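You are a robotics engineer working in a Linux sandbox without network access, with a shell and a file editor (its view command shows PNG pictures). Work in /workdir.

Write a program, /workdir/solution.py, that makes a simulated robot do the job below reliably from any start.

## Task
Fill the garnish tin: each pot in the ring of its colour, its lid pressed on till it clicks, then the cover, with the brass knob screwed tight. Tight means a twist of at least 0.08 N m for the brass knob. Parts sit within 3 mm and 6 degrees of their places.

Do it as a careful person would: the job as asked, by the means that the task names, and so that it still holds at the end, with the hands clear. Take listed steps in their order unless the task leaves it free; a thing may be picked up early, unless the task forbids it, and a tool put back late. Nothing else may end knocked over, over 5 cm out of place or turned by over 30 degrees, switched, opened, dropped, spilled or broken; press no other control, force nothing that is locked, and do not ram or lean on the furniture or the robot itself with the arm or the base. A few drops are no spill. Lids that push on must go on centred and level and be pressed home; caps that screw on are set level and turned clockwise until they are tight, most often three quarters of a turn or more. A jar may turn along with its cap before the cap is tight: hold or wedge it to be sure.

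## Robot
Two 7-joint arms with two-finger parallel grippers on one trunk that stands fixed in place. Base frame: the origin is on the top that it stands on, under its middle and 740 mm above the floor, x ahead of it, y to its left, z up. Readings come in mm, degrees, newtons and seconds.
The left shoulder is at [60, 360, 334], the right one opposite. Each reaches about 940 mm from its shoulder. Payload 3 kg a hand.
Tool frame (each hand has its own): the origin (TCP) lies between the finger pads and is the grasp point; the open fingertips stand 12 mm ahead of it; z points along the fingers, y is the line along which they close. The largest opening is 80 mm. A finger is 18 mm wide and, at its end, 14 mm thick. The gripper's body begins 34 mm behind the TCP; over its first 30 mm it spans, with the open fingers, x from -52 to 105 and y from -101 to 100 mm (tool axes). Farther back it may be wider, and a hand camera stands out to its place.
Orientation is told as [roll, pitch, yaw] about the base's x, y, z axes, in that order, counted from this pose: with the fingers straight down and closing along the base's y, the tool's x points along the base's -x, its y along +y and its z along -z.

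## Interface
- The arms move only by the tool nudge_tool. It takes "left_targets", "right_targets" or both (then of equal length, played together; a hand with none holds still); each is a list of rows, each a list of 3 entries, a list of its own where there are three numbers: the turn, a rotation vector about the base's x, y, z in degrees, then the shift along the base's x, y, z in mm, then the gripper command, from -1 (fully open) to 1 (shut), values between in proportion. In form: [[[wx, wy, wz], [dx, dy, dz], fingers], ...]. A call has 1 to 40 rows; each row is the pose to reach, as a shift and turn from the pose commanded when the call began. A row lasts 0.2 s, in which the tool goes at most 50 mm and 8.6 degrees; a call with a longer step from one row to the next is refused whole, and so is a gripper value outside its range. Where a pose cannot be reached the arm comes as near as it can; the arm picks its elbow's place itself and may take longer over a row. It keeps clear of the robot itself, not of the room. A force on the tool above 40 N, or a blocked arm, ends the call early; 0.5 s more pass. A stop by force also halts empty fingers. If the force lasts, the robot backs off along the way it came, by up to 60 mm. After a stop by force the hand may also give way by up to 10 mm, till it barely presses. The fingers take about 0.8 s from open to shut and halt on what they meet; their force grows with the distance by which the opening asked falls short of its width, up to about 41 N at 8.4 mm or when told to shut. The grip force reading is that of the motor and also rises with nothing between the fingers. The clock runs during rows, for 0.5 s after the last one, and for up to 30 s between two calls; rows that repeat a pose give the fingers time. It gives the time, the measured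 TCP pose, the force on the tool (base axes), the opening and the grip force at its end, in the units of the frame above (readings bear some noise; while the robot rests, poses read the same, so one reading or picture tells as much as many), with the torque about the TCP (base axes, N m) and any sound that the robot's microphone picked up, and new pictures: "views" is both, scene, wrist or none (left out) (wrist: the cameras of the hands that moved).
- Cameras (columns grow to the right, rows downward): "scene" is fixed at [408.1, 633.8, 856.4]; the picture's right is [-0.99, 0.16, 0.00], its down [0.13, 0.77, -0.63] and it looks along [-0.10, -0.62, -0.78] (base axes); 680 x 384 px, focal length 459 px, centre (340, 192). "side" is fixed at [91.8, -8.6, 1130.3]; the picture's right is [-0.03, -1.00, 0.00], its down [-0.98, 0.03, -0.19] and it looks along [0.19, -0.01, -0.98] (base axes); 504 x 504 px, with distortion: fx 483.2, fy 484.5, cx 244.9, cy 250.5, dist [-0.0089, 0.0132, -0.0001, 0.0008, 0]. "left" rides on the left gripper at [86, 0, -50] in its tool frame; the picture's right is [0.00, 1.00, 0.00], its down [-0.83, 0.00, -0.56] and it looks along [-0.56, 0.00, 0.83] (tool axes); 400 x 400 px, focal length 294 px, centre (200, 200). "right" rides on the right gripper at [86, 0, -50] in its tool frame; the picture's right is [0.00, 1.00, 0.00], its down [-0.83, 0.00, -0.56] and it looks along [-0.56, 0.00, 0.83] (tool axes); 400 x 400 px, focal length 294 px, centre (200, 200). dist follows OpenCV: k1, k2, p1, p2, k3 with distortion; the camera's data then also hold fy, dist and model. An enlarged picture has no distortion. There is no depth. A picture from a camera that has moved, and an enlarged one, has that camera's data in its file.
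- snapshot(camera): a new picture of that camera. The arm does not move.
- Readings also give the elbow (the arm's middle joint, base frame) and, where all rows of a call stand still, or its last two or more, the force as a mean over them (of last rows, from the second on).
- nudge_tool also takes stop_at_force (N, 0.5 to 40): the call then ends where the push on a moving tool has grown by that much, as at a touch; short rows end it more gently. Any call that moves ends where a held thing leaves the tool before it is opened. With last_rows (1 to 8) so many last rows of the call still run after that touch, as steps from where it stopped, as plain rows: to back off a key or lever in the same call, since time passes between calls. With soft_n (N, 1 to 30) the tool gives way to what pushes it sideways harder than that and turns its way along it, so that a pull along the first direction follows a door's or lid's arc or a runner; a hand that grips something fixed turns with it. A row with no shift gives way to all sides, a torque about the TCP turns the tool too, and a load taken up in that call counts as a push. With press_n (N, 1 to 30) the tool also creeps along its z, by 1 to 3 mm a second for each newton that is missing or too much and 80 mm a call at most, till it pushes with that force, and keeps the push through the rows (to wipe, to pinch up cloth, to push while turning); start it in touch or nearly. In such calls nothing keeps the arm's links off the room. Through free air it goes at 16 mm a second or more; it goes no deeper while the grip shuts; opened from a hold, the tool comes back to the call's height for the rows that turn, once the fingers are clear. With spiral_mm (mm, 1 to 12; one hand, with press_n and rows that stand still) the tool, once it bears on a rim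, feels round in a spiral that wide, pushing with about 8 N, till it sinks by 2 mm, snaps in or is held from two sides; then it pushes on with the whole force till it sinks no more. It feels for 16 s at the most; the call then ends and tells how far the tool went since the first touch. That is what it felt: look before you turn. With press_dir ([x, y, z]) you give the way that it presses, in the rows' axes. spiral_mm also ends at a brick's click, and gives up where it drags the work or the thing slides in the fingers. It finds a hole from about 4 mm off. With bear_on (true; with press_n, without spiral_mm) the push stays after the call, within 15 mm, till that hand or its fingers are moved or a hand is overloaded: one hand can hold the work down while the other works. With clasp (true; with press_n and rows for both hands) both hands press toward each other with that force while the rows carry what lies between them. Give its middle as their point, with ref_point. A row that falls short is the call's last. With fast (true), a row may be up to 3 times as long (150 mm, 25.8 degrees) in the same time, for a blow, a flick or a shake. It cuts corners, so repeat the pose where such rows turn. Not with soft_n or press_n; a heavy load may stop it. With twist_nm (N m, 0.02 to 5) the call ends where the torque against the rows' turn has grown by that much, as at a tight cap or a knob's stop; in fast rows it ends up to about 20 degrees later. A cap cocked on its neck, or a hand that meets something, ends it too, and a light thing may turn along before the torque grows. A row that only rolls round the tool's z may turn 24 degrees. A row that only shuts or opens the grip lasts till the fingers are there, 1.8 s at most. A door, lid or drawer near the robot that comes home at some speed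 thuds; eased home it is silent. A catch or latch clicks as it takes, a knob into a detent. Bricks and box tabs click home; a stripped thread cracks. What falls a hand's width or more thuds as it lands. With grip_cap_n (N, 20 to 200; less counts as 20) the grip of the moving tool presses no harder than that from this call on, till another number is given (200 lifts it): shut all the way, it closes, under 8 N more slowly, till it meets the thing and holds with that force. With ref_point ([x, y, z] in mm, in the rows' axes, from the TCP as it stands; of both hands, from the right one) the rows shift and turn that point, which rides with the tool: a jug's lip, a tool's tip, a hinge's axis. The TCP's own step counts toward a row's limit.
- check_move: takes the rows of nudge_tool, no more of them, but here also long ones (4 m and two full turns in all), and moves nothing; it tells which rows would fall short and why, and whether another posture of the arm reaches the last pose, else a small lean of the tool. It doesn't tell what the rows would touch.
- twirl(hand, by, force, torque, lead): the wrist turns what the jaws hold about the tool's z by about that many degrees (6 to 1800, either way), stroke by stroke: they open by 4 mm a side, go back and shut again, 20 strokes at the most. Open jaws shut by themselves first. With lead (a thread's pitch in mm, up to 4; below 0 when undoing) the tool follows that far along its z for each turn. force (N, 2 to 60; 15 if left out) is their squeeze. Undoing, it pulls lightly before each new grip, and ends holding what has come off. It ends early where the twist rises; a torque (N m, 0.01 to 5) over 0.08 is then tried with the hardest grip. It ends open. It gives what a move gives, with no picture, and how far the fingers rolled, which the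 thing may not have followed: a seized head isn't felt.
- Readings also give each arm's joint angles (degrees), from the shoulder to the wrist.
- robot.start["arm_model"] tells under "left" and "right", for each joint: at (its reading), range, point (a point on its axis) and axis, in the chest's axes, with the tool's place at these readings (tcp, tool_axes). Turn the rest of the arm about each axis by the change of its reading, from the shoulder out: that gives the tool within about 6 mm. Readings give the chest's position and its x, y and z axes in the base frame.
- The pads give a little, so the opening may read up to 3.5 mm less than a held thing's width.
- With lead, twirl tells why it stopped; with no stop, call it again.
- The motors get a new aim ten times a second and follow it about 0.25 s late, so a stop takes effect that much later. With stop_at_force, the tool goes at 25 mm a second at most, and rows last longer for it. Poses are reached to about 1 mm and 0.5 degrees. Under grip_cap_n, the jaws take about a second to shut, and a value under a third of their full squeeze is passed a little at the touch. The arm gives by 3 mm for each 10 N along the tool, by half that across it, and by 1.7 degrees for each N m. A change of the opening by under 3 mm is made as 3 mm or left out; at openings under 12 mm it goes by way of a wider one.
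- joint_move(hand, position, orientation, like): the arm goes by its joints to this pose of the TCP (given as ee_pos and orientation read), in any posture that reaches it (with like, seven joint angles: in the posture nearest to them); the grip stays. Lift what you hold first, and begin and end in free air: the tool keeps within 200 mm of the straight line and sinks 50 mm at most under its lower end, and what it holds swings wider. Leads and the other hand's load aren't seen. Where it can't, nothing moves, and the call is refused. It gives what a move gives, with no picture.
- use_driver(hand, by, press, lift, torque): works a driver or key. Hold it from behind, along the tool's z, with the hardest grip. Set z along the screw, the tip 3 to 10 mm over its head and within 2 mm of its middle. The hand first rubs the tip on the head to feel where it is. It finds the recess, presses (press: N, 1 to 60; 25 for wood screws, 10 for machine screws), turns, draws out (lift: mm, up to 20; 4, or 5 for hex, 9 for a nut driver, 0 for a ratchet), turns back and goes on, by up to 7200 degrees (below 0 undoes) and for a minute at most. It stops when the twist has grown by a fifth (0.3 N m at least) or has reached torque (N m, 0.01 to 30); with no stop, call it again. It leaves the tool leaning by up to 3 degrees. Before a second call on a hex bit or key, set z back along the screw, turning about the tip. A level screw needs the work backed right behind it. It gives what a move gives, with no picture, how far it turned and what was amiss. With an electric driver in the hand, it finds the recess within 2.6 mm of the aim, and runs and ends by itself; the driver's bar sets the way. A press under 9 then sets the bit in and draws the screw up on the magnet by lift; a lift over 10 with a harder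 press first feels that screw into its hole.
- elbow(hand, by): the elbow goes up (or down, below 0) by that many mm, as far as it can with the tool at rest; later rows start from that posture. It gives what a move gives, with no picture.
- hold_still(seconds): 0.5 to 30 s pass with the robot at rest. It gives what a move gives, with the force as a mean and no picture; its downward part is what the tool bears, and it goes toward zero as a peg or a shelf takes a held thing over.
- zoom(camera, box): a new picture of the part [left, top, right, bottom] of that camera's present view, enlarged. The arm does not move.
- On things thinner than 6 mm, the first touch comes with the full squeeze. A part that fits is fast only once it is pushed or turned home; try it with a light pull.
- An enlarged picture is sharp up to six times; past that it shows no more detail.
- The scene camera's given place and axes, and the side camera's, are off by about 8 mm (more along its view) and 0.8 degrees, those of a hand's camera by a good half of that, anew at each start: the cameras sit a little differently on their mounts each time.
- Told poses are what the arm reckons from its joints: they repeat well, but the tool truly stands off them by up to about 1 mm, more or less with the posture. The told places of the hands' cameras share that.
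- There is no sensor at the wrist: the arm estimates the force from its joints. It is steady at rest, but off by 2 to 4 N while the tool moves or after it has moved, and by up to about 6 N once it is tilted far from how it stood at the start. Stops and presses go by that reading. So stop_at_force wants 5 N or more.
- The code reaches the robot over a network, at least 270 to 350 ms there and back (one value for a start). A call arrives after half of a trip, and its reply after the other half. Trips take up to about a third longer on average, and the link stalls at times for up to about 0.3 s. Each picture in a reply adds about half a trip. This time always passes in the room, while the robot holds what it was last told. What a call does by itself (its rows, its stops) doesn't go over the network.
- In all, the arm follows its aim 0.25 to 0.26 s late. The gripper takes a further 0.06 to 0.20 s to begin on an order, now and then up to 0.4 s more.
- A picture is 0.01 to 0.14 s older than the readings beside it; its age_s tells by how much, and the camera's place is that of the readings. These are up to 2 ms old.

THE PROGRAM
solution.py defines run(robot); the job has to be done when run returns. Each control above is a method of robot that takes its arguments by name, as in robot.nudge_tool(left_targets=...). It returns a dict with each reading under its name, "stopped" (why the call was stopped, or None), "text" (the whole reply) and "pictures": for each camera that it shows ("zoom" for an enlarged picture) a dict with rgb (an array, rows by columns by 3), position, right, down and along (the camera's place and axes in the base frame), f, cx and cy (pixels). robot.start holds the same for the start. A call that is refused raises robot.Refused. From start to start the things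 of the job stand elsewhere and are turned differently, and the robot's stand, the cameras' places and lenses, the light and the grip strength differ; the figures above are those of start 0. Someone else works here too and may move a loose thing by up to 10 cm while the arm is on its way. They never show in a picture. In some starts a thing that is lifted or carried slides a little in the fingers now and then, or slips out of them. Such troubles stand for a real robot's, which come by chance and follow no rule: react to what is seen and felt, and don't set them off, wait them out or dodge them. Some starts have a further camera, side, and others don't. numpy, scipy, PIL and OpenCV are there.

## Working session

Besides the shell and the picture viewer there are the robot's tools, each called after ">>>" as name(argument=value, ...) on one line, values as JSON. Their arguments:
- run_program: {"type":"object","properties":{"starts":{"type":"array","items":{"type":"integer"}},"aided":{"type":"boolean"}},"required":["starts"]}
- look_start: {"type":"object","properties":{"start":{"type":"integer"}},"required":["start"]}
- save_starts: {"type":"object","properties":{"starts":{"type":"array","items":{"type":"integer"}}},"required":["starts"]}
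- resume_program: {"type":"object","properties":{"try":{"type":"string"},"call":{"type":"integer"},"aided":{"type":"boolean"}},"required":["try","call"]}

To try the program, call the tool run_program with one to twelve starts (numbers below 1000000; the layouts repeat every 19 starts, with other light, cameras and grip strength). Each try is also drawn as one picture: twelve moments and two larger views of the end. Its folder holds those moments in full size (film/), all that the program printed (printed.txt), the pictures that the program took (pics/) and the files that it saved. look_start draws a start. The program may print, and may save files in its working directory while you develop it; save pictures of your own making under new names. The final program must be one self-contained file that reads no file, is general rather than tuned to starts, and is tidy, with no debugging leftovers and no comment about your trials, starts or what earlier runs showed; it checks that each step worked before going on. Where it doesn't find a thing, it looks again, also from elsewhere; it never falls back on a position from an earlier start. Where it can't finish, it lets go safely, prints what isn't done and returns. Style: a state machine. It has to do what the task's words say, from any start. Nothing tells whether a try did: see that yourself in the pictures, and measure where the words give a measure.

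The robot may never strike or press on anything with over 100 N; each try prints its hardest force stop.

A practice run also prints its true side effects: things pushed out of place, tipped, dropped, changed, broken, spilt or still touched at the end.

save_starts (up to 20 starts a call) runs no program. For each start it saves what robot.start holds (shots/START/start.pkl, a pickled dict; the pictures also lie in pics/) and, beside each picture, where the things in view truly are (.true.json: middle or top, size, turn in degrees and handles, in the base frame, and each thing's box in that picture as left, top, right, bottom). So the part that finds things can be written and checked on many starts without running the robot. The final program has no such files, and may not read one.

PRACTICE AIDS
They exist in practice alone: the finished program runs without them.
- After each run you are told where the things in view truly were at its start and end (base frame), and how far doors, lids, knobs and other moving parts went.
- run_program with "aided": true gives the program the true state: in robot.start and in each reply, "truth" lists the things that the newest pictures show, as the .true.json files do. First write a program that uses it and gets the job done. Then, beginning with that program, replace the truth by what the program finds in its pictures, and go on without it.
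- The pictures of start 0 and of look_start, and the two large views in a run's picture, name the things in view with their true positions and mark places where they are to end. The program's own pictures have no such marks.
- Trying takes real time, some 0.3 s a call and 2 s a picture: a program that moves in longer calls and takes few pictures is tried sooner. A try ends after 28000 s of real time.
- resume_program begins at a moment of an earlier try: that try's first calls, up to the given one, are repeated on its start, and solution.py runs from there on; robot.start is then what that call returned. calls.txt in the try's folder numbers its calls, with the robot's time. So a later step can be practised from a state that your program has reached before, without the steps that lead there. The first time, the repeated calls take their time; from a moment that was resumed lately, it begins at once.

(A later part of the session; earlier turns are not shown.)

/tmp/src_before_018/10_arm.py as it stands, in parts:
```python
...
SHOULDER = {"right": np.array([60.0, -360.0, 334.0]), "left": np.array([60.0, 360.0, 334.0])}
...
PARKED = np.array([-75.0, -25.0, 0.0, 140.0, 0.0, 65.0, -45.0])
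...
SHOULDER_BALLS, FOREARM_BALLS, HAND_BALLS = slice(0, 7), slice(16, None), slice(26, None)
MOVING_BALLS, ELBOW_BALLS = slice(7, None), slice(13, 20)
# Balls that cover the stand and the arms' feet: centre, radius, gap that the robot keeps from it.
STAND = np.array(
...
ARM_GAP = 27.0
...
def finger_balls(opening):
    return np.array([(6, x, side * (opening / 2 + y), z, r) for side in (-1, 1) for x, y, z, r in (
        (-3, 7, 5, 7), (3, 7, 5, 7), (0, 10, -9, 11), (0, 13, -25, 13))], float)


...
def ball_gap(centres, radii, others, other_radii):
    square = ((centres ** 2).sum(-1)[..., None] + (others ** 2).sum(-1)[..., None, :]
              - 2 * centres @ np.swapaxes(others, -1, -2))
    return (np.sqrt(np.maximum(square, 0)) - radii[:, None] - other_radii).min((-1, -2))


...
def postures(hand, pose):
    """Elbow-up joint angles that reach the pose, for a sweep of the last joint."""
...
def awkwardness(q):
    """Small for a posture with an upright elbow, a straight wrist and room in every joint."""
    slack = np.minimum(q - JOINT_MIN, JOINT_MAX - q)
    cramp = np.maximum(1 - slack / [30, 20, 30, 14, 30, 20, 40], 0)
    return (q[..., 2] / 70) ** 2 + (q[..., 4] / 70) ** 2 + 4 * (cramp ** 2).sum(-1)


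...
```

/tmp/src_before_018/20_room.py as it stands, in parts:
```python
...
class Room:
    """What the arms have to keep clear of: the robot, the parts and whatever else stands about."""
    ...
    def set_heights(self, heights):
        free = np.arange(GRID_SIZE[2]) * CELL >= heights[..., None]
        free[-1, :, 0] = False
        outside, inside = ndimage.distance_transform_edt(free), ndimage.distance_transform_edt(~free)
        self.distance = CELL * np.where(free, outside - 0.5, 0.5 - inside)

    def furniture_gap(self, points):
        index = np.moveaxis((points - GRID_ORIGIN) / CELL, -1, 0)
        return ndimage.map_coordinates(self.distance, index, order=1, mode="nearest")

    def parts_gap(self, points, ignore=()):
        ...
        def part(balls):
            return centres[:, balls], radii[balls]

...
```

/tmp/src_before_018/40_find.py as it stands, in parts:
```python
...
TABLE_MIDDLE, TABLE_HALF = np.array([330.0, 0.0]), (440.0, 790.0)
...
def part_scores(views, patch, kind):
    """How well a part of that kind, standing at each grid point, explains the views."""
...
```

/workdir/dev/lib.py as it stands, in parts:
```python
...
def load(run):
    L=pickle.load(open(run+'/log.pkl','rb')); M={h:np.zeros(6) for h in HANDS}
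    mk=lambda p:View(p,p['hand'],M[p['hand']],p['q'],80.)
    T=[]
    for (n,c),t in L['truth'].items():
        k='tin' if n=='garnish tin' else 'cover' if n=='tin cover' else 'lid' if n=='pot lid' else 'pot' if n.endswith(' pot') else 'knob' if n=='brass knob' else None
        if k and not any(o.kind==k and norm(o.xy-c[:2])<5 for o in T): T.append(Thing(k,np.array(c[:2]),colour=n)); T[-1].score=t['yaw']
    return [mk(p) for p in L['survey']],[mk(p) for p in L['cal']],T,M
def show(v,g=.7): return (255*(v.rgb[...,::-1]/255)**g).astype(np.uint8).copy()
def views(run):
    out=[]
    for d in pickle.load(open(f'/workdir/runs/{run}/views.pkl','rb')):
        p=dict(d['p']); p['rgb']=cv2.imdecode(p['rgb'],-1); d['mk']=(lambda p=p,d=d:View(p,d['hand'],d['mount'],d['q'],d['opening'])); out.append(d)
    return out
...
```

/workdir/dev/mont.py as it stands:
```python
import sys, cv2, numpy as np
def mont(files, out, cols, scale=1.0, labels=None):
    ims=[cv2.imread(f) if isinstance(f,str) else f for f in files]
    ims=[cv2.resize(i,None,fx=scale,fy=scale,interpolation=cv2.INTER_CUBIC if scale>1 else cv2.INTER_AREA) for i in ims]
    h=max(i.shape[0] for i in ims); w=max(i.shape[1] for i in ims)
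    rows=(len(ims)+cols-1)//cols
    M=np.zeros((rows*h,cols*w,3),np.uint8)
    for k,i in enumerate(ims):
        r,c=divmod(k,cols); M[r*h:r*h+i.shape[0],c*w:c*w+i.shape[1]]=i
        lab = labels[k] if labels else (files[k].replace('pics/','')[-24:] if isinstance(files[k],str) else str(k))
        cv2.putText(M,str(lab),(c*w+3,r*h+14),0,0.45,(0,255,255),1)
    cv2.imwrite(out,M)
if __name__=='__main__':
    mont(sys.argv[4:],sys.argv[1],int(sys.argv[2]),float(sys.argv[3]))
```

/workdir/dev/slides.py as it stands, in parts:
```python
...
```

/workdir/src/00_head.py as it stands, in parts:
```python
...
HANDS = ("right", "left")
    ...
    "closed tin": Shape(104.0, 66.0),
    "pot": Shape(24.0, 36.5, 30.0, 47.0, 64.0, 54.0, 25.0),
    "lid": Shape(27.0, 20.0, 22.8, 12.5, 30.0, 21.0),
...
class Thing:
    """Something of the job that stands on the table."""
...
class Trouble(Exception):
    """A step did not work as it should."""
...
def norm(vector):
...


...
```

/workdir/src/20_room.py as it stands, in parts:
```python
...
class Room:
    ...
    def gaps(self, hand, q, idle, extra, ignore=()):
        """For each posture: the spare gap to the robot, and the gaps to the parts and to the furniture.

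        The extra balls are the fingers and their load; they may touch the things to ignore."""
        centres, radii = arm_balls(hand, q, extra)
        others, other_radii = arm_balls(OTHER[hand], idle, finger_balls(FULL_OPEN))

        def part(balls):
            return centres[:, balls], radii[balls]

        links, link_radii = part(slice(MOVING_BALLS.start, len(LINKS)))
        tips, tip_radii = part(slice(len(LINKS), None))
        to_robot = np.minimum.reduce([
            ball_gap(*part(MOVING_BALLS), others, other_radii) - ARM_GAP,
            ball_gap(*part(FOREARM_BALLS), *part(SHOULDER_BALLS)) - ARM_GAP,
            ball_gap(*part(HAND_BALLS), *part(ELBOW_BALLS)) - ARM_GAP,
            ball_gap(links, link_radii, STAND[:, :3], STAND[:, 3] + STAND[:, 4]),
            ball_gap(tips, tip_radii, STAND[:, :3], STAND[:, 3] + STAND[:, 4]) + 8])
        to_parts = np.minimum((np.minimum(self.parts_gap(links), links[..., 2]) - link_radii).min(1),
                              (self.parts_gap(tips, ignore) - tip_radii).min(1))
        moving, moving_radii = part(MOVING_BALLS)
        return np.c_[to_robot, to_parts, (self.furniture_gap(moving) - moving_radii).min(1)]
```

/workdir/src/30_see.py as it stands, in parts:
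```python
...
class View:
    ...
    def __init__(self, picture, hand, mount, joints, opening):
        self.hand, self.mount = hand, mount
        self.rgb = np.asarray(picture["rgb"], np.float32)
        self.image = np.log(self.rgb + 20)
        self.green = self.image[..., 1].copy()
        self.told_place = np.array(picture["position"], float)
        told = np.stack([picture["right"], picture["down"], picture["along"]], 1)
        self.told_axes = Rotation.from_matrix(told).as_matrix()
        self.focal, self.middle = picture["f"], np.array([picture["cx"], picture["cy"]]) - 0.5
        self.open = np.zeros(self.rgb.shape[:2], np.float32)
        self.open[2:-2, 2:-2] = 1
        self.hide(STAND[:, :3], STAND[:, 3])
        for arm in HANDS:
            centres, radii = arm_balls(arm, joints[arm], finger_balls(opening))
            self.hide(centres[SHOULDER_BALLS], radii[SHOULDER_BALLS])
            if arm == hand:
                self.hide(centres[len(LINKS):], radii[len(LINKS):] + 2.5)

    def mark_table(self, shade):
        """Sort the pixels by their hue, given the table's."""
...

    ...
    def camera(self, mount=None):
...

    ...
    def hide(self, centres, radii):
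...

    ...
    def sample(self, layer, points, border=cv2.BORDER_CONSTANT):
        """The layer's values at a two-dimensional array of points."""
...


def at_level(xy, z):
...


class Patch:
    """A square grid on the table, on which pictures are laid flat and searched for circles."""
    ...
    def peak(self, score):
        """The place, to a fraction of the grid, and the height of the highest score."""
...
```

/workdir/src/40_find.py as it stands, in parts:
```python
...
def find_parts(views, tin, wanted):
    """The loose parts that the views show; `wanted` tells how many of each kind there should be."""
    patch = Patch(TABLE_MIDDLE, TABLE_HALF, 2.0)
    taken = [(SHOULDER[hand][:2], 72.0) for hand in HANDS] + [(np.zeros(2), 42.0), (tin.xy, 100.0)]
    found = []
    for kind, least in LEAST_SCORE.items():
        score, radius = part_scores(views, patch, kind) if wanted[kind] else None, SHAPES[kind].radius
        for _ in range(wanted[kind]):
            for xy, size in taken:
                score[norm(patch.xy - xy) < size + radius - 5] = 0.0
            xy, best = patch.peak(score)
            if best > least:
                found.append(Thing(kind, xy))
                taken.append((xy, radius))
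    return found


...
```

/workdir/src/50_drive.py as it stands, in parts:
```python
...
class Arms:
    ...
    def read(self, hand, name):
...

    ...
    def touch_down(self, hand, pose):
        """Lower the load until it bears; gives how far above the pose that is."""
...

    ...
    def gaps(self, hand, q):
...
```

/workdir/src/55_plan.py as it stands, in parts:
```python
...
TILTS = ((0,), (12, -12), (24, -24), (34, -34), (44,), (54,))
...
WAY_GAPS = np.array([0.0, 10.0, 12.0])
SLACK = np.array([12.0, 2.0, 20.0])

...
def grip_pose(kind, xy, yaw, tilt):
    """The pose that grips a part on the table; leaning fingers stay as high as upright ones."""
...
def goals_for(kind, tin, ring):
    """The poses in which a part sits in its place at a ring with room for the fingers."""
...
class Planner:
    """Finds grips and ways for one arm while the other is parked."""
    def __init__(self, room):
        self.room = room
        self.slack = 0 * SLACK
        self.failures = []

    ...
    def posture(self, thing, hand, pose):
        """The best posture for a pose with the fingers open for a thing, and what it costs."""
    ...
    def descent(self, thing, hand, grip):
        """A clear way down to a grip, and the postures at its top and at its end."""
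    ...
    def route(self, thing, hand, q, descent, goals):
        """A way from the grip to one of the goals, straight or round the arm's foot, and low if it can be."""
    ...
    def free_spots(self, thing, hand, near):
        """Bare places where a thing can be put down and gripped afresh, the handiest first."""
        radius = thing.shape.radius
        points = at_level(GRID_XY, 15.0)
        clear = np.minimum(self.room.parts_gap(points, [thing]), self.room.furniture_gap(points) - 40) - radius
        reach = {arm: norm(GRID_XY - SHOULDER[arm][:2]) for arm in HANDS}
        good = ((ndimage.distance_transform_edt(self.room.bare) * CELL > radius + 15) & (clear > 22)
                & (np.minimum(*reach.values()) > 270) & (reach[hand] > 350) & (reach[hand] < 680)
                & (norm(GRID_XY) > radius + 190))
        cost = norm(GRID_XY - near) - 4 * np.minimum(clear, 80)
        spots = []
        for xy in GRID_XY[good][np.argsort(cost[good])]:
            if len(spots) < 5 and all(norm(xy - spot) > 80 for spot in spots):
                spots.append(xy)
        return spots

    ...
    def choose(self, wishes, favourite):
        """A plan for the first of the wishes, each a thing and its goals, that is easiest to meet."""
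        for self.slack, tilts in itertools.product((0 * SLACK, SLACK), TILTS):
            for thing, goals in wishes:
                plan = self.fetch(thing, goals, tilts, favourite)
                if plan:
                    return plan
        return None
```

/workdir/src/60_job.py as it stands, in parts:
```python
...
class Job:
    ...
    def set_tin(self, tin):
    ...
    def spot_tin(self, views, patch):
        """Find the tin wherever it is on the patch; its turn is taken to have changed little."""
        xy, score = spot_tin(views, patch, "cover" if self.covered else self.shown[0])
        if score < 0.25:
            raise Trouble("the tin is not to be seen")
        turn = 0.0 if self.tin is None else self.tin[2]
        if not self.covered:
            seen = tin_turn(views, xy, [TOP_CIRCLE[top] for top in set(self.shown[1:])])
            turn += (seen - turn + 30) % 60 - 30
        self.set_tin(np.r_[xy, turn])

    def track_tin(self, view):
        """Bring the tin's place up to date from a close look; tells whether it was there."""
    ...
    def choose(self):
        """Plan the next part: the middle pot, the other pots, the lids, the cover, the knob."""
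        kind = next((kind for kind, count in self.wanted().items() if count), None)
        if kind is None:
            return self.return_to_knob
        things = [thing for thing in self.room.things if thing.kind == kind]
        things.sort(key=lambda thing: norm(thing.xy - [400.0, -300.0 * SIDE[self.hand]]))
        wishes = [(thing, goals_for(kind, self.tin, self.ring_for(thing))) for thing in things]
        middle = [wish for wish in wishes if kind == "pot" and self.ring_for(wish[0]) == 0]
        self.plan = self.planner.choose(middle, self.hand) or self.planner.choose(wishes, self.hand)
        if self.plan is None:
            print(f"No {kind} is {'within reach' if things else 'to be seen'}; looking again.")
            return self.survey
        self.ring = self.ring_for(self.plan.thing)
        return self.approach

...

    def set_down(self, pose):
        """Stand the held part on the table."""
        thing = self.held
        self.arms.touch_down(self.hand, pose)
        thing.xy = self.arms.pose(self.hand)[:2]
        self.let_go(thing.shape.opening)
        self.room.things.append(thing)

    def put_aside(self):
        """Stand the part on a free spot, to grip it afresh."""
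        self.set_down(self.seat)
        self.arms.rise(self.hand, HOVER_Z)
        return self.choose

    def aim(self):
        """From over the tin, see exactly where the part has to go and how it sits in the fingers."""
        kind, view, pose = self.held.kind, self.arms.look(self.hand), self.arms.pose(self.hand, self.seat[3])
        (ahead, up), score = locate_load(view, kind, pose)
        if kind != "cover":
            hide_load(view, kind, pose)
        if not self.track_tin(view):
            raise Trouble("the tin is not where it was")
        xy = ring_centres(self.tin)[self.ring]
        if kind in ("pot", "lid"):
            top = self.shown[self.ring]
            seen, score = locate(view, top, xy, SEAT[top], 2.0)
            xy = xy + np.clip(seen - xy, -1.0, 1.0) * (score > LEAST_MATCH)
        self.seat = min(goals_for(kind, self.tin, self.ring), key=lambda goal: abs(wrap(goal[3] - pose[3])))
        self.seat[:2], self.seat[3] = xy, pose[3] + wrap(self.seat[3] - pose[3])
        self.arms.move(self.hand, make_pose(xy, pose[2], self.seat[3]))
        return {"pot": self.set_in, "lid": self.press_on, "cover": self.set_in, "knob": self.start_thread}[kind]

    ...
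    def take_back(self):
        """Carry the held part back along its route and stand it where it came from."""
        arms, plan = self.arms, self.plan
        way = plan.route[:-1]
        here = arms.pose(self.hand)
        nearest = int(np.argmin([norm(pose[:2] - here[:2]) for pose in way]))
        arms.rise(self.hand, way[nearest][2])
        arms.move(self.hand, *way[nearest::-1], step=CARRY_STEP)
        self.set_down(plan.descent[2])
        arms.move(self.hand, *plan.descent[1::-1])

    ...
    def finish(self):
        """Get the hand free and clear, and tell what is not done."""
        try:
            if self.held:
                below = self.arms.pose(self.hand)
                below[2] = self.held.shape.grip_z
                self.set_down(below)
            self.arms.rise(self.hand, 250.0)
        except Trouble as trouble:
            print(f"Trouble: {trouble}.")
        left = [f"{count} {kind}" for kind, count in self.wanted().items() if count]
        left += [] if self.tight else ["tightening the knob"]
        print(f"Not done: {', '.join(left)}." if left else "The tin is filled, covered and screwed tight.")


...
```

View /workdir/view/a.png

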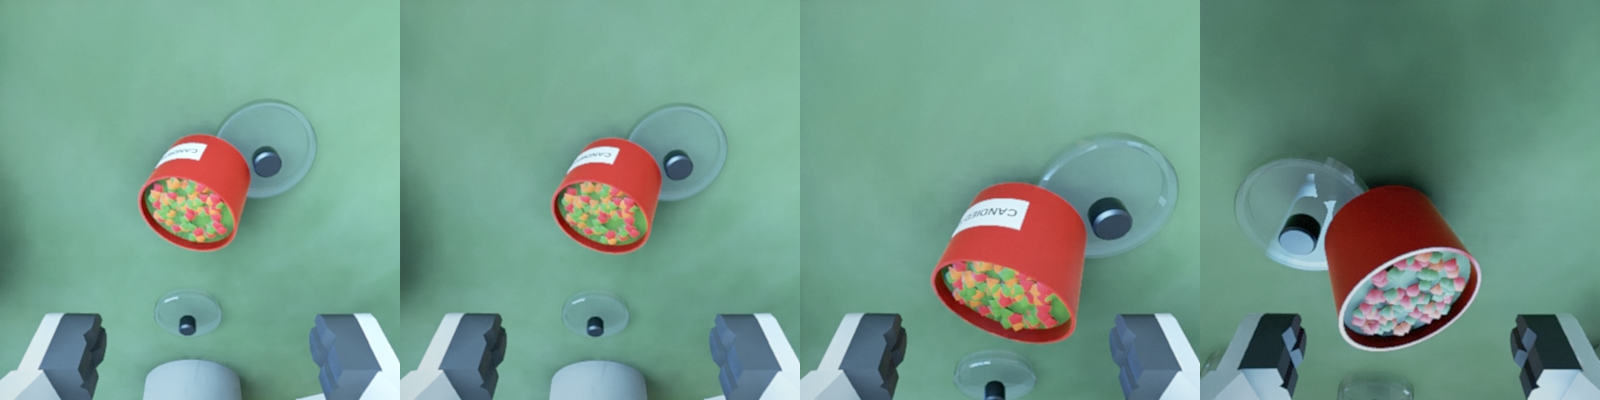

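```bash
cd /workdir; cat > dev/t30.py <<'EOF'
exec(open('/workdir/dev/lib.py').read())
def survey_views(V,k=0):
    groups=[]; last=None
    for d in V:
        if d['state'] in('survey','calibrate'):
            if d['state']=='survey' and last not in('survey',): groups.append([])
            groups[-1].append(d)
        last=d['state']
    return groups
def truths(D,name):
    T=[]
    for d in D:
        for n,c in d['truth']:
            if n.endswith(name) and not any(norm(np.array(c)-t)<5 for t in T): T.append(np.array(c))
    return T
if __name__=='__main__':
  for run in sys.argv[1:]:
    D=survey_views(views(run))[0]; vs=[d['mk']() for d in D]; mark_table(vs)
    patch=Patch(TABLE_MIDDLE,TABLE_HALF,2.0); sc=part_scores(vs,patch,'lid'); T=truths(D,'lid'); out=[]
    for t in T:
        m=norm(patch.xy-t[:2])<8; out.append(f'{t[:2].round()} {sc[m].max():.2f}'); sc[norm(patch.xy-t[:2])<45]=0
    for n,r in((' pot',46),('tin',122),('cover',126),('knob',37)):
        for t in truths(D,n): sc[norm(patch.xy-t[:2])<r]=0
    print(run,*out,'| false',*[np.round(x,2) for x in patch.peak(sc)])
EOF
python3 dev/t30.py 018_start{39,41,42,43,44,46,47,48}; grep -h -A1 "^TAKE_STOCK" runs/018_start4[12]/log.txt | grep -v "^TAKE\|^--" | cut -c1-420 | sed -n '1p;13,16p'
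```

```text
018_start39 [154. 239.] 0.44 [175. 118.] 0.43 [224. 452.] 0.52 [247. 328.] 0.44 [258. -73.] 0.49 [116. -46.] 0.44 [ 120. -167.] 0.45 | false [-63.46 431.4 ] 0.33
018_start41 [189. 279.] 0.42 [187. 426.] 0.44 [103. 102.] 0.41 [ 348. -236.] 0.37 [ 378. -152.] 0.38 [112. -62.] 0.38 [ 214. -171.] 0.34 | false [ -61.97 -431.99] 0.36
018_start42 [ 40. 185.] 0.48 [211. 148.] 0.45 [119. 100.] 0.50 [141.  -8.] 0.51 [ 200. -112.] 0.44 [  67. -197.] 0.49 [ 150. -254.] 0.45 | false [ 55.75 292.21] 0.37
018_start43 [116. 186.] 0.52 [172.  64.] 0.53 [235. -37.] 0.54 [ 101. -138.] 0.55 [134. -52.] 0.53 [ 215. -288.] 0.47 [ 338. -497.] 0.59 | false [  60.64 -290.27] 0.36
018_start44 [211. 225.] 0.45 [221. 318.] 0.48 [142. -37.] 0.58 [228. 141.] 0.46 [ 139. -125.] 0.54 [ 115. -212.] 0.59 [ 234. -198.] 0.44 | false [ 59.06 429.84] 0.3
018_start46 [254. 397.] 0.48 [214.  10.] 0.52 [167. 190.] 0.46 [122. -75.] 0.51 [253. 297.] 0.43 [ 233. -112.] 0.48 [  77. -194.] 0.49 | false [ 60.45 291.75] 0.34
018_start47 [ 85. 196.] 0.48 [207. 240.] 0.44 [210.  91.] 0.47 [110.  47.] 0.51 [ 229. -243.] 0.49 [156. -66.] 0.52 [  95. -169.] 0.51 | false [ -61.86 -433.08] 0.34
018_start48 [173.  63.] 0.51 [245. 162.] 0.38 [ 86. 170.] 0.49 [ 101. -145.] 0.57 [162. -27.] 0.53 [ 219. -108.] 0.52 [ 193. -202.] 0.53 | false [ 33.82 428.22] 0.31
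['red', 'purple', 'yellow', 'blue', 'pink', 'green', 'white'] tin[338.  85.] cover[347. 367.] yellowpot[ 556. -326.] bluepot[ 608. -224.] pinkpot[ 465. -331.] purplepot[ 459. -135.] whitepot[ 301. -314.] greenpot[ 472. -232.] redpot[  44. -141.] knob[ 380. -350.] lid[187. 425.] lid[ 379. -151.] lid[190. 277.] lid[102. 101.] lid[118. -59.] lid[ -62. -431.] lid[ 349. -234.]
['red', 'purple', 'yellow', 'blue', 'pink', 'green', 'white'] tin[413. -27.] cover[403. 206.] yellowpot[ 440. -370.] bluepot[ 251. -247.] whitepot[ 452. -279.] pinkpot[ 395. -193.] greenpot[ 389. -467.] redpot[229.  62.] purplepot[ 621. -332.] knob[ 358. -265.] lid[141.  -7.] lid[ 39. 186.] lid[  67. -196.] lid[120. 101.] lid[ 201. -111.] lid[ 152. -252.] lid[210. 148.]
['red', 'purple', 'yellow', 'blue', 'pink', 'green', 'white'] tin[416. -32.] cover[402. 206.] knob[ 359. -264.] lid[-44. 222.]
['red', 'purple', 'yellow', 'blue', 'pink', 'green', 'white'] tin[418. -34.] cover[403. 206.] knob[ 358. -264.] lid[-43. 222.]
['red', 'purple', 'yellow', 'blue', 'pink', 'green', 'white'] tin[416. -35.] cover[403. 206.] knob[ 359. -264.] lid[-43. 222.]
```

```bash
cd /workdir; cat > dev/v7.py <<'EOF'
exec(open('/workdir/dev/t30.py').read().split("if __name__")[0])
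G=survey_views(views(sys.argv[1])); D=sum(G[1:],[]) if len(G)>1 else G[0]
vs=[d['mk']() for d in D]
c=np.array(eval(sys.argv[2]),float); ims=[]
P=Patch(c,200.,1.0)
vs.sort(key=lambda v:norm(v.camera()[0][:2]-c)-300*v.sample(v.open,np.r_[c,0][None,None])[0,0])
for v in vs[:int(sys.argv[3])]:
    im=v.sample(show(v),at_level(P.xy,0.))[::-1,::-1].copy()
    for k in range(-200,201,100):
        for a in (0,1):
            val=np.round((c[a]+k)/100)*100; p=int(200-(val-c[a]))
            cv2.line(im,(0,p) if a==0 else (p,0),(400,p) if a==0 else (p,400),(0,255,255),1); cv2.putText(im,f'{val:.0f}',(2,p-2) if a==0 else (p+2,12),0,.4,(0,255,255))
    ims.append(im)
cv2.imwrite('/workdir/view/a.png',np.hstack(ims))
EOF
python3 dev/v7.py 018_start42 "(0,300)" 4
```

```text
(no output)
```

View /workdir/view/a.png

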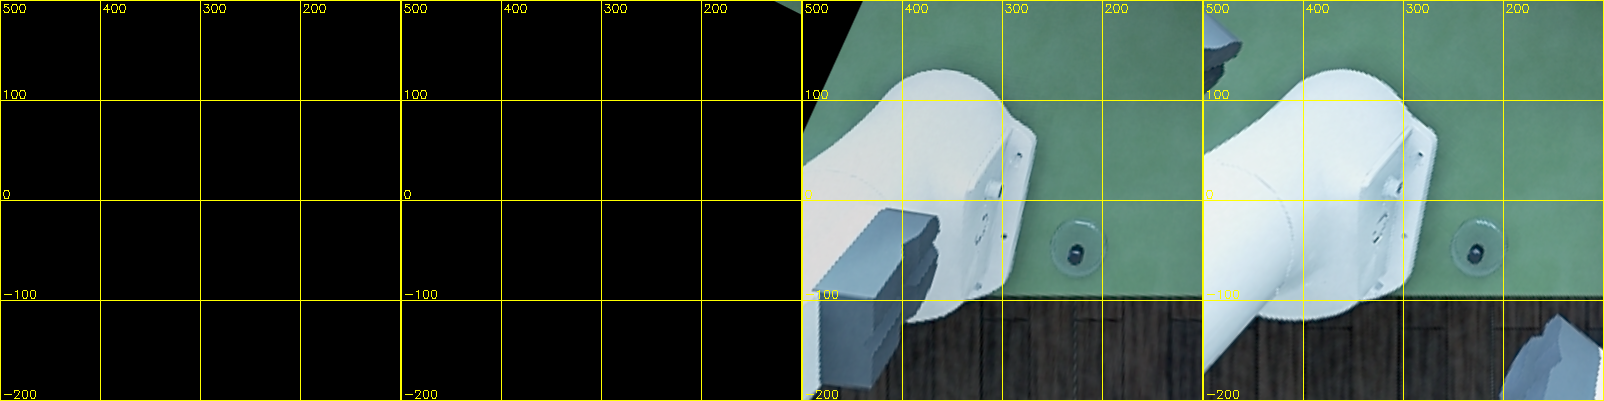

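```bash
cd /workdir; ls runs/018_start42/*.pkl; cat > dev/t31.py <<'EOF'
exec(open('/workdir/dev/lib.py').read())
f=sorted(glob.glob('/workdir/runs/018_start42/world*.pkl'))[-1]
tin,F,rings,H,b=pickle.load(open(f,'rb')); print(f,F)
room=Room(); room.set_heights(H); room.bare=b; room.things=[Thing('tin',tin[:2])]+[Thing(*f) for f in F]; P=Planner(room)
t=[t for t in room.things if t.kind=='lid'][0]
for hand in HANDS:
  for tilt in (0,12,-12,24,-24,34,-34,44,54):
    best=[]
    for yaw in range(0,360,15):
        q=postures(hand,grip_pose('lid',t.xy,yaw,tilt))
        if len(q):
            g=room.gaps(hand,q,PARKED,finger_balls(30),[t]); i=g[:,0].argmax(); best.append((g[i,0],yaw,g[i].round(),q[i].round(),(np.argsort(awkwardness(q))==i).argmax(),len(q)))
    if best: print(hand,tilt,*max(best,key=lambda e:e[0])[1:])
EOF
python3 dev/t31.py
```

```text
runs/018_start42/views.pkl
runs/018_start42/world436.pkl
runs/018_start42/world475.pkl
runs/018_start42/world514.pkl
runs/018_start42/world553.pkl
runs/018_start42/world594.pkl
runs/018_start42/world65.pkl
/workdir/runs/018_start42/world65.pkl [('cover', array([402.74, 205.94]), ''), ('pot', array([ 439.87, -370.32]), 'yellow'), ('pot', array([ 251.2 , -246.65]), 'blue'), ('pot', array([ 451.92, -278.9 ]), 'white'), ('pot', array([ 395.36, -193.39]), 'pink'), ('pot', array([ 388.98, -466.85]), 'green'), ('pot', array([228.77,  62.4 ]), 'red'), ('pot', array([ 621.47, -331.7 ]), 'purple'), ('knob', array([ 357.99, -264.67]), ''), ('lid', array([141.35,  -6.74]), ''), ('lid', array([ 38.93, 185.97]), ''), ('lid', array([  66.92, -195.67]), ''), ('lid', array([119.56, 100.76]), ''), ('lid', array([ 200.98, -110.8 ]), ''), ('lid', array([ 151.95, -252.45]), ''), ('lid', array([210.33, 148.01]), '')]
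right 0 210 [ 16.  18. 134.] [ -25.   95.   72.  153. -109.   87.  -81.] 48 53
right 12 45 [ 14.  29. 256.] [ 11.  33.  51. 150. -50.  30.  63.] 24 35
right -12 210 [ 25.  -0. 249.] [  39.   21.   30.  155.  -10.   17. -132.] 9 35
right 24 300 [ 20.  23. 259.] [ 10.  42.  59. 163.  34. -25.  84.] 1 56
right -24 135 [ 35.  -2. 219.] [  15.   37.   31.  147. -106.   -6.   12.] 58 97
right 34 300 [ 26.  21. 172.] [ -17.   61.   51.  149. -131.   12. -150.] 25 47
right -34 180 [ 42.  -1. 165.] [-20.  67.  62. 147. -58.  43. -84.] 29 34
right 44 300 [ 32.  15. 241.] [ 61.  18.   6. 156. 123.  39.   6.] 0 45
right 54 300 [ 40.   5. 189.] [ -4.  44.  55. 152. 120.  21. -21.] 29 62
left 0 210 [ 16.  18. 271.] [  50.   37.   37.  130.  129.  -28. -201.] 44 45
left 12 45 [ 14.  29. 275.] [ 29.  40.  54. 139. 110. -22.   6.] 43 53
left -12 210 [ 25.  -0. 262.] [ 39.  23.  32. 159.   6.  -0. -87.] 3 53
left 24 300 [ 20.  23. 260.] [ 51.  24.  22. 143.  -5.  39.  18.] 5 33
left -24 135 [ 35.  -2. 231.] [ 113.   27.  -34.  142.   41.   45. -183.] 19 33
left 34 300 [ 26.  21. 253.] [ 74.  26.   0. 135.  10.  53.   6.] 1 33
left -34 180 [ 42.  -1. 220.] [  63.   21.    6.  146.   51.   39. -159.] 12 35
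left 44 300 [ 32.  15. 124.] [  4.  72.  66. 124. -49.  86.  51.] 26 33
left 54 300 [ 40.   5. 262.] [ 64.  37.   8. 119.   6.  77.   9.] 1 32
```

```bash
cd /workdir; sed -i "s/sorted(glob.glob('\/workdir\/runs\/018_start42\/world\*.pkl'))\[-1\]/'\/workdir\/runs\/018_start42\/world436.pkl'/; s/; print(f,F)//" dev/t31.py; python3 dev/t31.py
```

```text
right 0 45 [-30.  33. 193.] [155.  61. -57. 111.  69.  52.  15.] 27 28
right 12 300 [-22.  29. 191.] [  29.   86.   72.  116. -100.   61. -153.] 17 19
right -12 45 [-19.  35. 187.] [160.  63. -57. 115.  70.  39.  18.] 30 32
right 24 300 [-11.  25. 248.] [ 71.  52.  40. 102. 117. -22.  30.] 40 53
right -24 45 [ -8.  17. 190.] [158.  58. -49. 119.  55.  19.  30.] 26 28
right 34 285 [ -6.  21. 263.] [  49.   53.   43.  117. -128.   18.  -90.] 23 49
right -34 75 [  1.  -1. 198.] [151.  55. -38. 113. 117.   3. -60.] 54 72
right 44 240 [ -2.  17. 186.] [ 160.   66.  -43.  113.  103.   -5. -201.] 84 85
right 54 195 [-20.   5. 190.] [158.  62. -48. 109. -15.  41. -60.] 11 15
left 0 45 [-30.  33. 238.] [  85.   15.   17.  169. -132.    6.  -81.] 1 4
left 12 300 [-22.  29. 240.] [  90.   21.    3.  165. -126.   -7. -201.] 15 16
left -12 45 [-19.  35. 237.] [103.  26.  40. 162. 124. -18.  63.] 0 16
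left 24 300 [-11.  25. 240.] [ 101.   29.  -10.  158. -129.  -22. -201.] 10 11
left -24 105 [ -8.  17. 224.] [ 127.   32.  -28.  157. -124.  -30.  -33.] 3 8
left 34 285 [ -6.  21. 133.] [-150.   57.  -70.  168.   85.   84.  -24.] 6 8
left -34 75 [  1.  -1. 258.] [  51.   21.   53.  170.  -26.   35. -150.] 12 18
left 44 255 [ -0.  17. 263.] [ 29.  53.  62. 160. -54.  66.  51.] 19 32
left 54 240 [-2.  5. 23.] [-143.   81.  -65.  150.   66.  104.  -51.] 23 31
```

```bash
cd /workdir; python3 - <<'EOF'
def sub(p,*pairs):
    s=open(p).read()
    for a,b in pairs:
        assert a in s,(p,a)
        s=s.replace(a,b)
    open(p,'w').write(s)
open('dev/ed.py','w').write('''def sub(p,*pairs):
    p='/workdir/src/'+p; s=open(p).read()
    for a,b in pairs:
        assert s.count(a)==1,(p,s.count(a),a)
        s=s.replace(a,b)
    open(p,'w').write(s)
def between(p,a,b,new):
    p='/workdir/src/'+p; s=open(p).read(); i=s.index(a); j=s.index(b,i) if b else len(s)
    open(p,'w').write(s[:i]+new+s[j:])
''')
exec(open('dev/ed.py').read())
between('10_arm.py',"# Balls that cover the stand and","ARM_GAP",'''# Balls that cover the stand and the arms' feet: centre, radius, and the gap to keep from it.
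STAND = np.array(
    [(0, 0, 20, 54, 4), (0, 0, 70, 38, 4), (38, 0, 100, 32, 0), (0, 0, 105, 34, 0),
     (-50, 0, 105, 34, 0), (-90, 0, 110, 38, 0)]
    + [(-8 - 0.235 * (z - 135), 0, z, 24, 10) for z in range(150, 950, 40)], float)
FEET = np.array([(x, y + dy, z, r, gap) for y in (-360, 360) for x, dy, z, r, gap in (
    (60, 0, 30, 75, 38), (60, 0, 105, 62, 47), (-20, -40, 30, 60, 34), (-20, 40, 30, 60, 34),
    (0, 0, 80, 60, 34))], float)
''')
between('20_room.py',"        to_robot = np.minimum.reduce([",None,'''        moving, moving_radii = part(MOVING_BALLS)
        to_robot = np.minimum.reduce([
            ball_gap(moving, moving_radii, others, other_radii) - ARM_GAP,
            ball_gap(*part(FOREARM_BALLS), *part(SHOULDER_BALLS)) - ARM_GAP,
            ball_gap(*part(HAND_BALLS), *part(ELBOW_BALLS)) - ARM_GAP,
            ball_gap(links, link_radii, FEET[:, :3], FEET[:, 3] + FEET[:, 4]),
            ball_gap(tips, tip_radii, FEET[:, :3], FEET[:, 3] + FEET[:, 4]) + 8])
        to_parts = np.minimum.reduce([
            (np.minimum(self.parts_gap(links), links[..., 2]) - link_radii).min(1),
            (self.parts_gap(tips, ignore) - tip_radii).min(1),
            ball_gap(moving, moving_radii, STAND[:, :3], STAND[:, 3] + STAND[:, 4])])
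        return np.c_[to_robot, to_parts, (self.furniture_gap(moving) - moving_radii).min(1)]

''')
sub('20_room.py',("the spare gap to the robot, and the gaps to the parts and to the furniture.","the gap to spare to the arms, the gap to parts and stand, and that to furniture."))
sub('30_see.py',("        self.hide(STAND[:, :3], STAND[:, 3])\n","        for balls in (STAND, FEET):\n            self.hide(balls[:, :3], balls[:, 3])\n"))
sub('40_find.py',("    taken = [(SHOULDER[hand][:2], 72.0) for hand in HANDS] + [(np.zeros(2), 42.0), (tin.xy, 100.0)]\n",
"    taken = [(ball[:2], ball[3]) for ball in FEET] + [(np.zeros(2), 42.0), (tin.xy, 100.0)]\n"))
sub('55_plan.py',("SLACK = np.array([12.0, 2.0, 20.0])","SLACKS = np.array([(0.0, 0.0, 0.0), (12.0, 2.0, 20.0), (26.0, 2.0, 20.0)])"),
("self.slack = 0 * SLACK\n        self.failures = []","self.slack = SLACKS[0]\n        self.failures, self.bad_spots = [], []"),
("itertools.product((0 * SLACK, SLACK), TILTS)","itertools.product(SLACKS, TILTS)"),
("all(norm(xy - spot) > 80 for spot in spots)","all(norm(xy - spot) > 80 for spot in spots + self.bad_spots)"))
sub('60_job.py',("""        self.set_tin(np.r_[xy, turn])
""","""        if self.tin is None or norm(xy - self.tin[:2]) > 10:
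            self.set_tin(np.r_[xy, turn])
"""),
("""        self.track_tin(view)
        place = ring""","""        if kind != "cover":
            self.track_tin(view)
        place = ring"""),
("""        self.arms.touch_down(self.hand, pose)
        thing.xy""","""        thing.xy"""),("def set_down(self, pose):\n        \"\"\"Stand the held part on the table.\"\"\"","def leave(self):\n        \"\"\"Let go of the part that stands on the table.\"\"\""),
("""        self.set_down(self.seat)
""","""        if self.arms.touch_down(self.hand, self.seat) > 3.5:
            self.planner.bad_spots.append(self.seat[:2])
            raise Trouble(f"something lies where the {self.held.kind} was to be put down")
        self.leave()
"""),
("        self.set_down(plan.descent[2])\n","        arms.touch_down(self.hand, plan.descent[2])\n        self.leave()\n"),
("                self.set_down(below)\n","                self.arms.touch_down(self.hand, below)\n                self.leave()\n"))
sub('00_head.py',("54.0, 25.0),","54.0),"))
EOF
cat >> dev/t31.py <<'EOF'
t0=time.time(); p=P.choose([(t,goals_for('lid',tin,6))],'right'); print(p and (p.hand,p.descent,p.posture,P.slack,p.route[-1],room.gaps(p.hand,p.posture[None],PARKED,finger_balls(30))),time.time()-t0)
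EOF
python3 dev/t31.py | tail -2; dev/build.sh
```

```text
left 54 255 [  4. -20. 249.] [ 81.  25.  30. 158.  -5.  55.  15.] 7 32
('right', [array([-38.59, 192.59, 110.  , 315.  ,  44.  ]), array([-43.86, 222.12,  46.88, 315.  ,  44.  ]), array([-43.86, 222.12,  25.68, 315.  ,  44.  ])], array([ 84.75,  21.73,  14.95, 129.31, 108.34,  21.04,  39.  ]), array([26.,  2., 20.]), array([190.  , 120.  ,  25.68, 270.  ,  44.  ]), array([[ 11.82,   8.69, 233.74]])) 55.42641806602478
1653 solution.py
```

>>> run_program(starts=[42,46,47,48], aided=true)

```text
start 42: the program ran to its end; ended at 1156 s after 517 calls; force stops 0; side effects: none; picture: runs/019_start42/film.png
truly, at the start (base frame, mm): garnish tin middle [413.0, -28.0, 30.0], turned -94.0 degrees; candied fruit pot middle [229.0, 62.0, 18.0], turned -13.0 degrees; pistachio pot middle [387.0, -468.0, 18.0], turned -35.0 degrees; coconut pot middle [451.0, -280.0, 18.0], turned -115.0 degrees; raisin pot middle [622.0, -331.0, 18.0], turned 156.0 degrees; cashew pot middle [438.0, -371.0, 18.0], turned 163.0 degrees; almond pot middle [251.0, -247.0, 18.0], turned 71.0 degrees; rose petal pot middle [394.0, -194.0, 18.0], turned -168.0 degrees; tin cover middle [403.0, 206.0, 18.0], turned -87.0 degrees; pot lid middle [40.0, 185.0, 10.0], turned -66.0 degrees; pot lid middle [211.0, 148.0, 10.0], turned 71.0 degrees; pot lid middle [119.0, 100.0, 10.0], turned 86.0 degrees; pot lid middle [141.0, -8.0, 10.0], turned 156.0 degrees; pot lid middle [200.0, -112.0, 10.0], turned -57.0 degrees; pot lid middle [67.0, -197.0, 10.0], turned -89.0 degrees; pot lid middle [150.0, -254.0, 10.0], turned 49.0 degrees
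truly, at the end (base frame, mm): garnish tin middle [415.0, -26.0, 30.0], turned -94.0 degrees; candied fruit pot middle [416.0, -26.0, 22.0], turned -18.0 degrees; pistachio pot middle [411.0, -91.0, 22.0], turned -80.0 degrees; coconut pot middle [471.0, -63.0, 22.0], turned -102.0 degrees; raisin pot middle [475.0, 3.0, 22.0], turned 108.0 degrees; cashew pot middle [420.0, 39.0, 22.0], turned 115.0 degrees; almond pot middle [361.0, 11.0, 22.0], turned 23.0 degrees; rose petal pot middle [356.0, -55.0, 22.0], turned -82.0 degrees; tin cover middle [416.0, -27.0, 68.0], turned -121.0 degrees; pot lid middle [411.0, -91.0, 44.0], turned -134.0 degrees; pot lid middle [475.0, 3.0, 44.0], turned 68.0 degrees; pot lid middle [361.0, 11.0, 44.0], turned 113.0 degrees; pot lid middle [356.0, -55.0, 44.0], turned 152.0 degrees; pot lid middle [416.0, -26.0, 44.0], turned -30.0 degrees; pot lid middle [420.0, 39.0, 44.0], turned -31.0 degrees; pot lid middle [471.0, -63.0, 44.0], turned -1.0 degrees
The tin is filled, covered and screwed tight.

start 46: the program ran to its end; ended at 1079 s after 519 calls; force stops 0; side effects: none; picture: runs/019_start46/film.png
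truly, at the start (base frame, mm): garnish tin middle [388.0, 63.0, 30.0], turned -169.0 degrees; candied fruit pot middle [410.0, -284.0, 18.0], turned 8.0 degrees; pistachio pot middle [270.0, -362.0, 18.0], turned 157.0 degrees; coconut pot middle [484.0, -130.0, 18.0], turned 129.0 degrees; raisin pot middle [584.0, -223.0, 18.0], turned -24.0 degrees; cashew pot middle [434.0, -392.0, 18.0], turned 102.0 degrees; almond pot middle [531.0, -321.0, 18.0], turned 158.0 degrees; rose petal pot middle [223.0, -232.0, 18.0], turned -81.0 degrees; tin cover middle [420.0, 329.0, 18.0], turned -92.0 degrees; pot lid middle [254.0, 397.0, 10.0], turned 159.0 degrees; pot lid middle [214.0, 10.0, 10.0], turned 129.0 degrees; pot lid middle [167.0, 190.0, 10.0], turned -92.0 degrees; pot lid middle [122.0, -75.0, 10.0], turned 73.0 degrees; pot lid middle [253.0, 297.0, 10.0], turned -33.0 degrees; pot lid middle [233.0, -112.0, 10.0], turned -12.0 degrees; pot lid middle [77.0, -194.0, 10.0], turned -135.0 degrees
truly, at the end (base frame, mm): garnish tin middle [389.0, 64.0, 30.0], turned -170.0 degrees; candied fruit pot middle [389.0, 65.0, 22.0], turned -27.0 degrees; pistachio pot middle [324.0, 53.0, 22.0], turned -162.0 degrees; coconut pot middle [367.0, 3.0, 22.0], turned 125.0 degrees; raisin pot middle [433.0, 13.0, 22.0], turned -89.0 degrees; cashew pot middle [455.0, 76.0, 22.0], turned 8.0 degrees; almond pot middle [412.0, 127.0, 22.0], turned 80.0 degrees; rose petal pot middle [346.0, 114.0, 22.0], turned 170.0 degrees; tin cover middle [388.0, 65.0, 68.0], turned -113.0 degrees; pot lid middle [433.0, 13.0, 44.0], turned -161.0 degrees; pot lid middle [324.0, 53.0, 44.0], turned 140.0 degrees; pot lid middle [412.0, 127.0, 44.0], turned -112.0 degrees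; pot lid middle [367.0, 3.0, 44.0], turned 83.0 degrees; pot lid middle [389.0, 65.0, 44.0], turned -67.0 degrees; pot lid middle [455.0, 76.0, 44.0], turned 35.0 degrees; pot lid middle [346.0, 114.0, 44.0], turned -94.0 degrees
The tin is filled, covered and screwed tight.

start 47: the program ran to its end; ended at 1239 s after 585 calls; force stops 0; side effects: none; picture: runs/019_start47/film.png
truly, at the start (base frame, mm): garnish tin middle [392.0, -25.0, 30.0], turned -105.0 degrees; candied fruit pot middle [209.0, -337.0, 18.0], turned -49.0 degrees; pistachio pot middle [449.0, -368.0, 18.0], turned 21.0 degrees; coconut pot middle [647.0, -273.0, 18.0], turned -65.0 degrees; raisin pot middle [334.0, -347.0, 18.0], turned 125.0 degrees; cashew pot middle [486.0, -237.0, 18.0], turned -122.0 degrees; almond pot middle [401.0, -470.0, 18.0], turned 81.0 degrees; rose petal pot middle [340.0, -238.0, 18.0], turned -95.0 degrees; tin cover middle [389.0, 268.0, 18.0], turned -84.0 degrees; pot lid middle [85.0, 196.0, 10.0], turned 145.0 degrees; pot lid middle [207.0, 240.0, 10.0], turned -41.0 degrees; pot lid middle [210.0, 91.0, 10.0], turned 125.0 degrees; pot lid middle [110.0, 47.0, 10.0], turned -95.0 degrees; pot lid middle [229.0, -243.0, 10.0], turned 68.0 degrees; pot lid middle [156.0, -66.0, 10.0], turned 142.0 degrees; pot lid middle [95.0, -169.0, 10.0], turned -177.0 degrees
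truly, at the end (base frame, mm): garnish tin middle [394.0, -22.0, 30.0], turned -106.0 degrees; candied fruit pot middle [393.0, -22.0, 22.0], turned -36.0 degrees; pistachio pot middle [376.0, -85.0, 22.0], turned 5.0 degrees; coconut pot middle [440.0, -70.0, 22.0], turned 144.0 degrees; raisin pot middle [457.0, -4.0, 22.0], turned -120.0 degrees; cashew pot middle [412.0, 42.0, 22.0], turned -47.0 degrees; almond pot middle [348.0, 26.0, 22.0], turned 65.0 degrees; rose petal pot middle [330.0, -38.0, 22.0], turned -50.0 degrees; tin cover middle [395.0, -21.0, 68.0], turned -129.0 degrees; pot lid middle [376.0, -85.0, 44.0], turned 102.0 degrees; pot lid middle [457.0, -4.0, 44.0], turned -117.0 degrees; pot lid middle [348.0, 26.0, 44.0], turned 108.0 degrees; pot lid middle [440.0, -70.0, 44.0], turned -158.0 degrees; pot lid middle [393.0, -22.0, 44.0], turned 86.0 degrees; pot lid middle [330.0, -38.0, 44.0], turned -158.0 degrees; pot lid middle [412.0, 42.0, 44.0], turned -147.0 degrees
Trouble: the knob is not where it was.
The tin is filled, covered and screwed tight.

start 48: the program ran to its end; ended at 1282 s after 636 calls; force stops 0; side effects: none; picture: runs/019_start48/film.png
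truly, at the start (base frame, mm): garnish tin middle [408.0, -33.0, 30.0], turned -94.0 degrees; candied fruit pot middle [536.0, -395.0, 18.0], turned 142.0 degrees; pistachio pot middle [226.0, -351.0, 18.0], turned 50.0 degrees; coconut pot middle [467.0, -213.0, 18.0], turned -101.0 degrees; raisin pot middle [278.0, -196.0, 18.0], turned -9.0 degrees; cashew pot middle [468.0, -296.0, 18.0], turned 147.0 degrees; almond pot middle [360.0, -310.0, 18.0], turned -107.0 degrees; rose petal pot middle [115.0, -231.0, 18.0], turned -166.0 degrees; tin cover middle [405.0, 264.0, 18.0], turned -177.0 degrees; pot lid middle [173.0, 63.0, 10.0], turned 71.0 degrees; pot lid middle [245.0, 162.0, 10.0], turned 80.0 degrees; pot lid middle [86.0, 170.0, 10.0], turned -138.0 degrees; pot lid middle [101.0, -145.0, 10.0], turned 137.0 degrees; pot lid middle [162.0, -27.0, 10.0], turned 178.0 degrees; pot lid middle [219.0, -108.0, 10.0], turned 78.0 degrees; pot lid middle [193.0, -202.0, 10.0], turned 87.0 degrees
truly, at the end (base frame, mm): garnish tin middle [412.0, -31.0, 30.0], turned -93.0 degrees; candied fruit pot middle [412.0, -30.0, 22.0], turned 114.0 degrees; pistachio pot middle [410.0, -97.0, 22.0], turned 78.0 degrees; coconut pot middle [468.0, -67.0, 22.0], turned 91.0 degrees; raisin pot middle [472.0, -2.0, 22.0], turned 17.0 degrees; cashew pot middle [416.0, 35.0, 22.0], turned 173.0 degrees; almond pot middle [357.0, 5.0, 22.0], turned -80.0 degrees; rose petal pot middle [354.0, -61.0, 22.0], turned 99.0 degrees; tin cover middle [413.0, -30.0, 68.0], turned 138.0 degrees; pot lid middle [416.0, 35.0, 44.0], turned 13.0 degrees; pot lid middle [412.0, -30.0, 44.0], turned 68.0 degrees; pot lid middle [354.0, -61.0, 44.0], turned 161.0 degrees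; pot lid middle [410.0, -97.0, 44.0], turned -178.0 degrees; pot lid middle [468.0, -67.0, 44.0], turned 129.0 degrees; pot lid middle [357.0, 5.0, 44.0], turned 72.0 degrees; pot lid middle [472.0, -2.0, 44.0], turned -111.0 degrees
Trouble: the lid is not where it was.
Trouble: the cover does not go down into place.
The tin is filled, covered and screwed tight.
```

```bash
cd /workdir; python3 dev/slides.py runs/019_start* | grep -v PRESS_ON; grep -n -B16 -A12 "^TROUBLE the cover" runs/019_start48/log.txt | cut -c1-215
```

```text
runs/019_start42
runs/019_start46
runs/019_start47
runs/019_start48
   cover SET_IN call 459 [ 0.4 -0.4  3.8  0. ]
749-    458 nudge l  t869 [409.6 -32.1 149.8 -94.3  -0.1] F [-1.  0. -2.] Mz 0.04 op 21.1 q [ 32  13  16 132  -6  35 -42] in hand [0.1 0.4 8.8] tilt 0 
750-SET_IN [748s]
751-    459 nudge l {'stop_at_force': 8} t873 [410.2 -33.4  85.7 -94.3   0.2] F [-1.  0. -2.] Mz 0.1 op 21.1 q [ 36  22  12 132  -9  28 -40] in hand [ 0.3 -0.2 12.7] tilt 0 
752-    460 nudge l {'stop_at_force': 6} t875 [410.7 -33.7  81.3 -94.2   0.2] F [ 0.  1. -3.] Mz 0.26 op 21.1 q [ 36  22  11 132 -10  27 -39] in hand [-0.3  0.3 13.3] tilt 0 ['stopped in row 6 (left hand): TOUCH']
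753-    461 nudge l {'stop_at_force': 6} t876 [410.9 -33.6  81.2 -94.2   0.3] F [-1.  3. -0.] Mz 0.13 op 21.1 q [ 36  23  11 131 -10  27 -39] in hand [-0.5  0.1 13.2] tilt 0 ['stopped in row 4 (left hand): TOUCH']
754-      truth new candied fruit pot [411. -32.  22.] 114.0
755-      truth new pistachio pot [409. -99.  22.] 78.0
756-      truth new coconut pot [467. -69.  22.] 92.0
757-      truth new raisin pot [470.  -3.  22.] 17.0
758-      truth new rose petal pot [353. -63.  22.] 99.0
759-      truth new pot lid [353. -63.  44.] 162.0
760-      truth new pot lid [409. -99.  44.] -178.0
761-      truth new pot lid [467. -69.  44.] 129.0
762-      truth new pot lid [470.  -3.  44.] -111.0
763-    462 nudge l {'press_n': 8, 'spiral_mm': 4} t894 [412.  -32.4  81.2 -93.4  -0.1] F [-4.  1.  7.] Mz -0.01 op 21.1 q [ 35  22  12 132 -10  26 -38] in hand [ 0.4 -0.1 13.2] tilt 0 ['the left tool went since the
764-    463 nudge l  t895 [412.1 -32.5  81.2 -93.7  -0.1] F [-3. -0.  3.] Mz 0.16 op 21.1 q [ 35  23  12 132 -10  26 -38] in hand [ 0.5 -0.2 13.2] tilt 0 
765:TROUBLE the cover does not go down into place
766-RECOVER [822s]
767-    464 nudge l  t896 [412.  -33.1 147.9 -93.9  -0.1] F [-2. -0. -5.] Mz 0.04 op 21.1 q [ 33  14  15 132  -6  35 -41] in hand [ 0.1 -0.1 12.9] tilt 0 
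768-    465 nudge l  t900 [407.2 160.1 150.3 -82.2   0.3] F [-1. -1. -3.] Mz 0.02 op 21.1 q [ 22  -5   8 156   1  29 -53] in hand [ 0.8 -0.  13.3] tilt 1 
769-    466 nudge l  t903 [404.9 262.4  48.8 -75.1  -0.3] F [-2.  2. -1.] Mz 0.06 op 21.1 q [ 14  11   1 162   0   7 -60] in hand [ 0.6  0.3 12.8] tilt 0 
770-    467 nudge l {'stop_at_force': 8} t905 [405.6 263.3  34.9 -75.1  -0.3] F [ 0.  1. -1.] Mz 0.11 op 21.1 q [ 14  15   1 161   0   4 -60] in hand [-0.3  0.3 12.9] tilt 0 
771-    468 nudge l {'stop_at_force': 6} t907 [406.4 262.8  31.3 -75.    0.1] F [-1. -0. -2.] Mz 0.08 op 21.1 q [ 16  16   0 161  -1   4 -59] in hand [ 0.3 -0.3 13.3] tilt 0 ['stopped in row 4 (left hand): TOUCH']
772-    469 nudge l {'stop_at_force': 6} t908 [405.7 262.3  31.  -75.    0.1] F [-2.  2.  1.] Mz -0.03 op 21.1 q [ 16  16   0 161  -1   4 -59] in hand [ 0.6  0.5 13. ] tilt 0 ['stopped in row 2 (left hand): TOUCH']
773-    470 nudge l  t910 [405.6 262.4  31.  -75.    0.1] F [-2.  1.  2.] Mz -0.06 op 41.7 q [ 16  16   0 161  -1   4 -59] in hand [ 0.5  0.5 13. ] tilt 0 
774-    471 nudge l  t911 [405.6 263.5 110.5 -75.    0.1] F [-1.  0. -3.] Mz 0.03 op 41.7 q [ 15  -3   0 164   0  19 -59]  
775-SURVEY [841s]
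776-    472 nudge l  t913 [405.9 263.8 170.  -75.    0.1] F [-1.  0. -1.] Mz 0.06 op 41.7 q [ 15 -15   0 163   0  32 -59]  
777-    473 nudge l  t915 [406.  263.9 169.9 -75.    0.1] F [-1.  0. -1.] Mz 0.05 op 80.0 q [ 15 -15   0 163   0  32 -59]  
```

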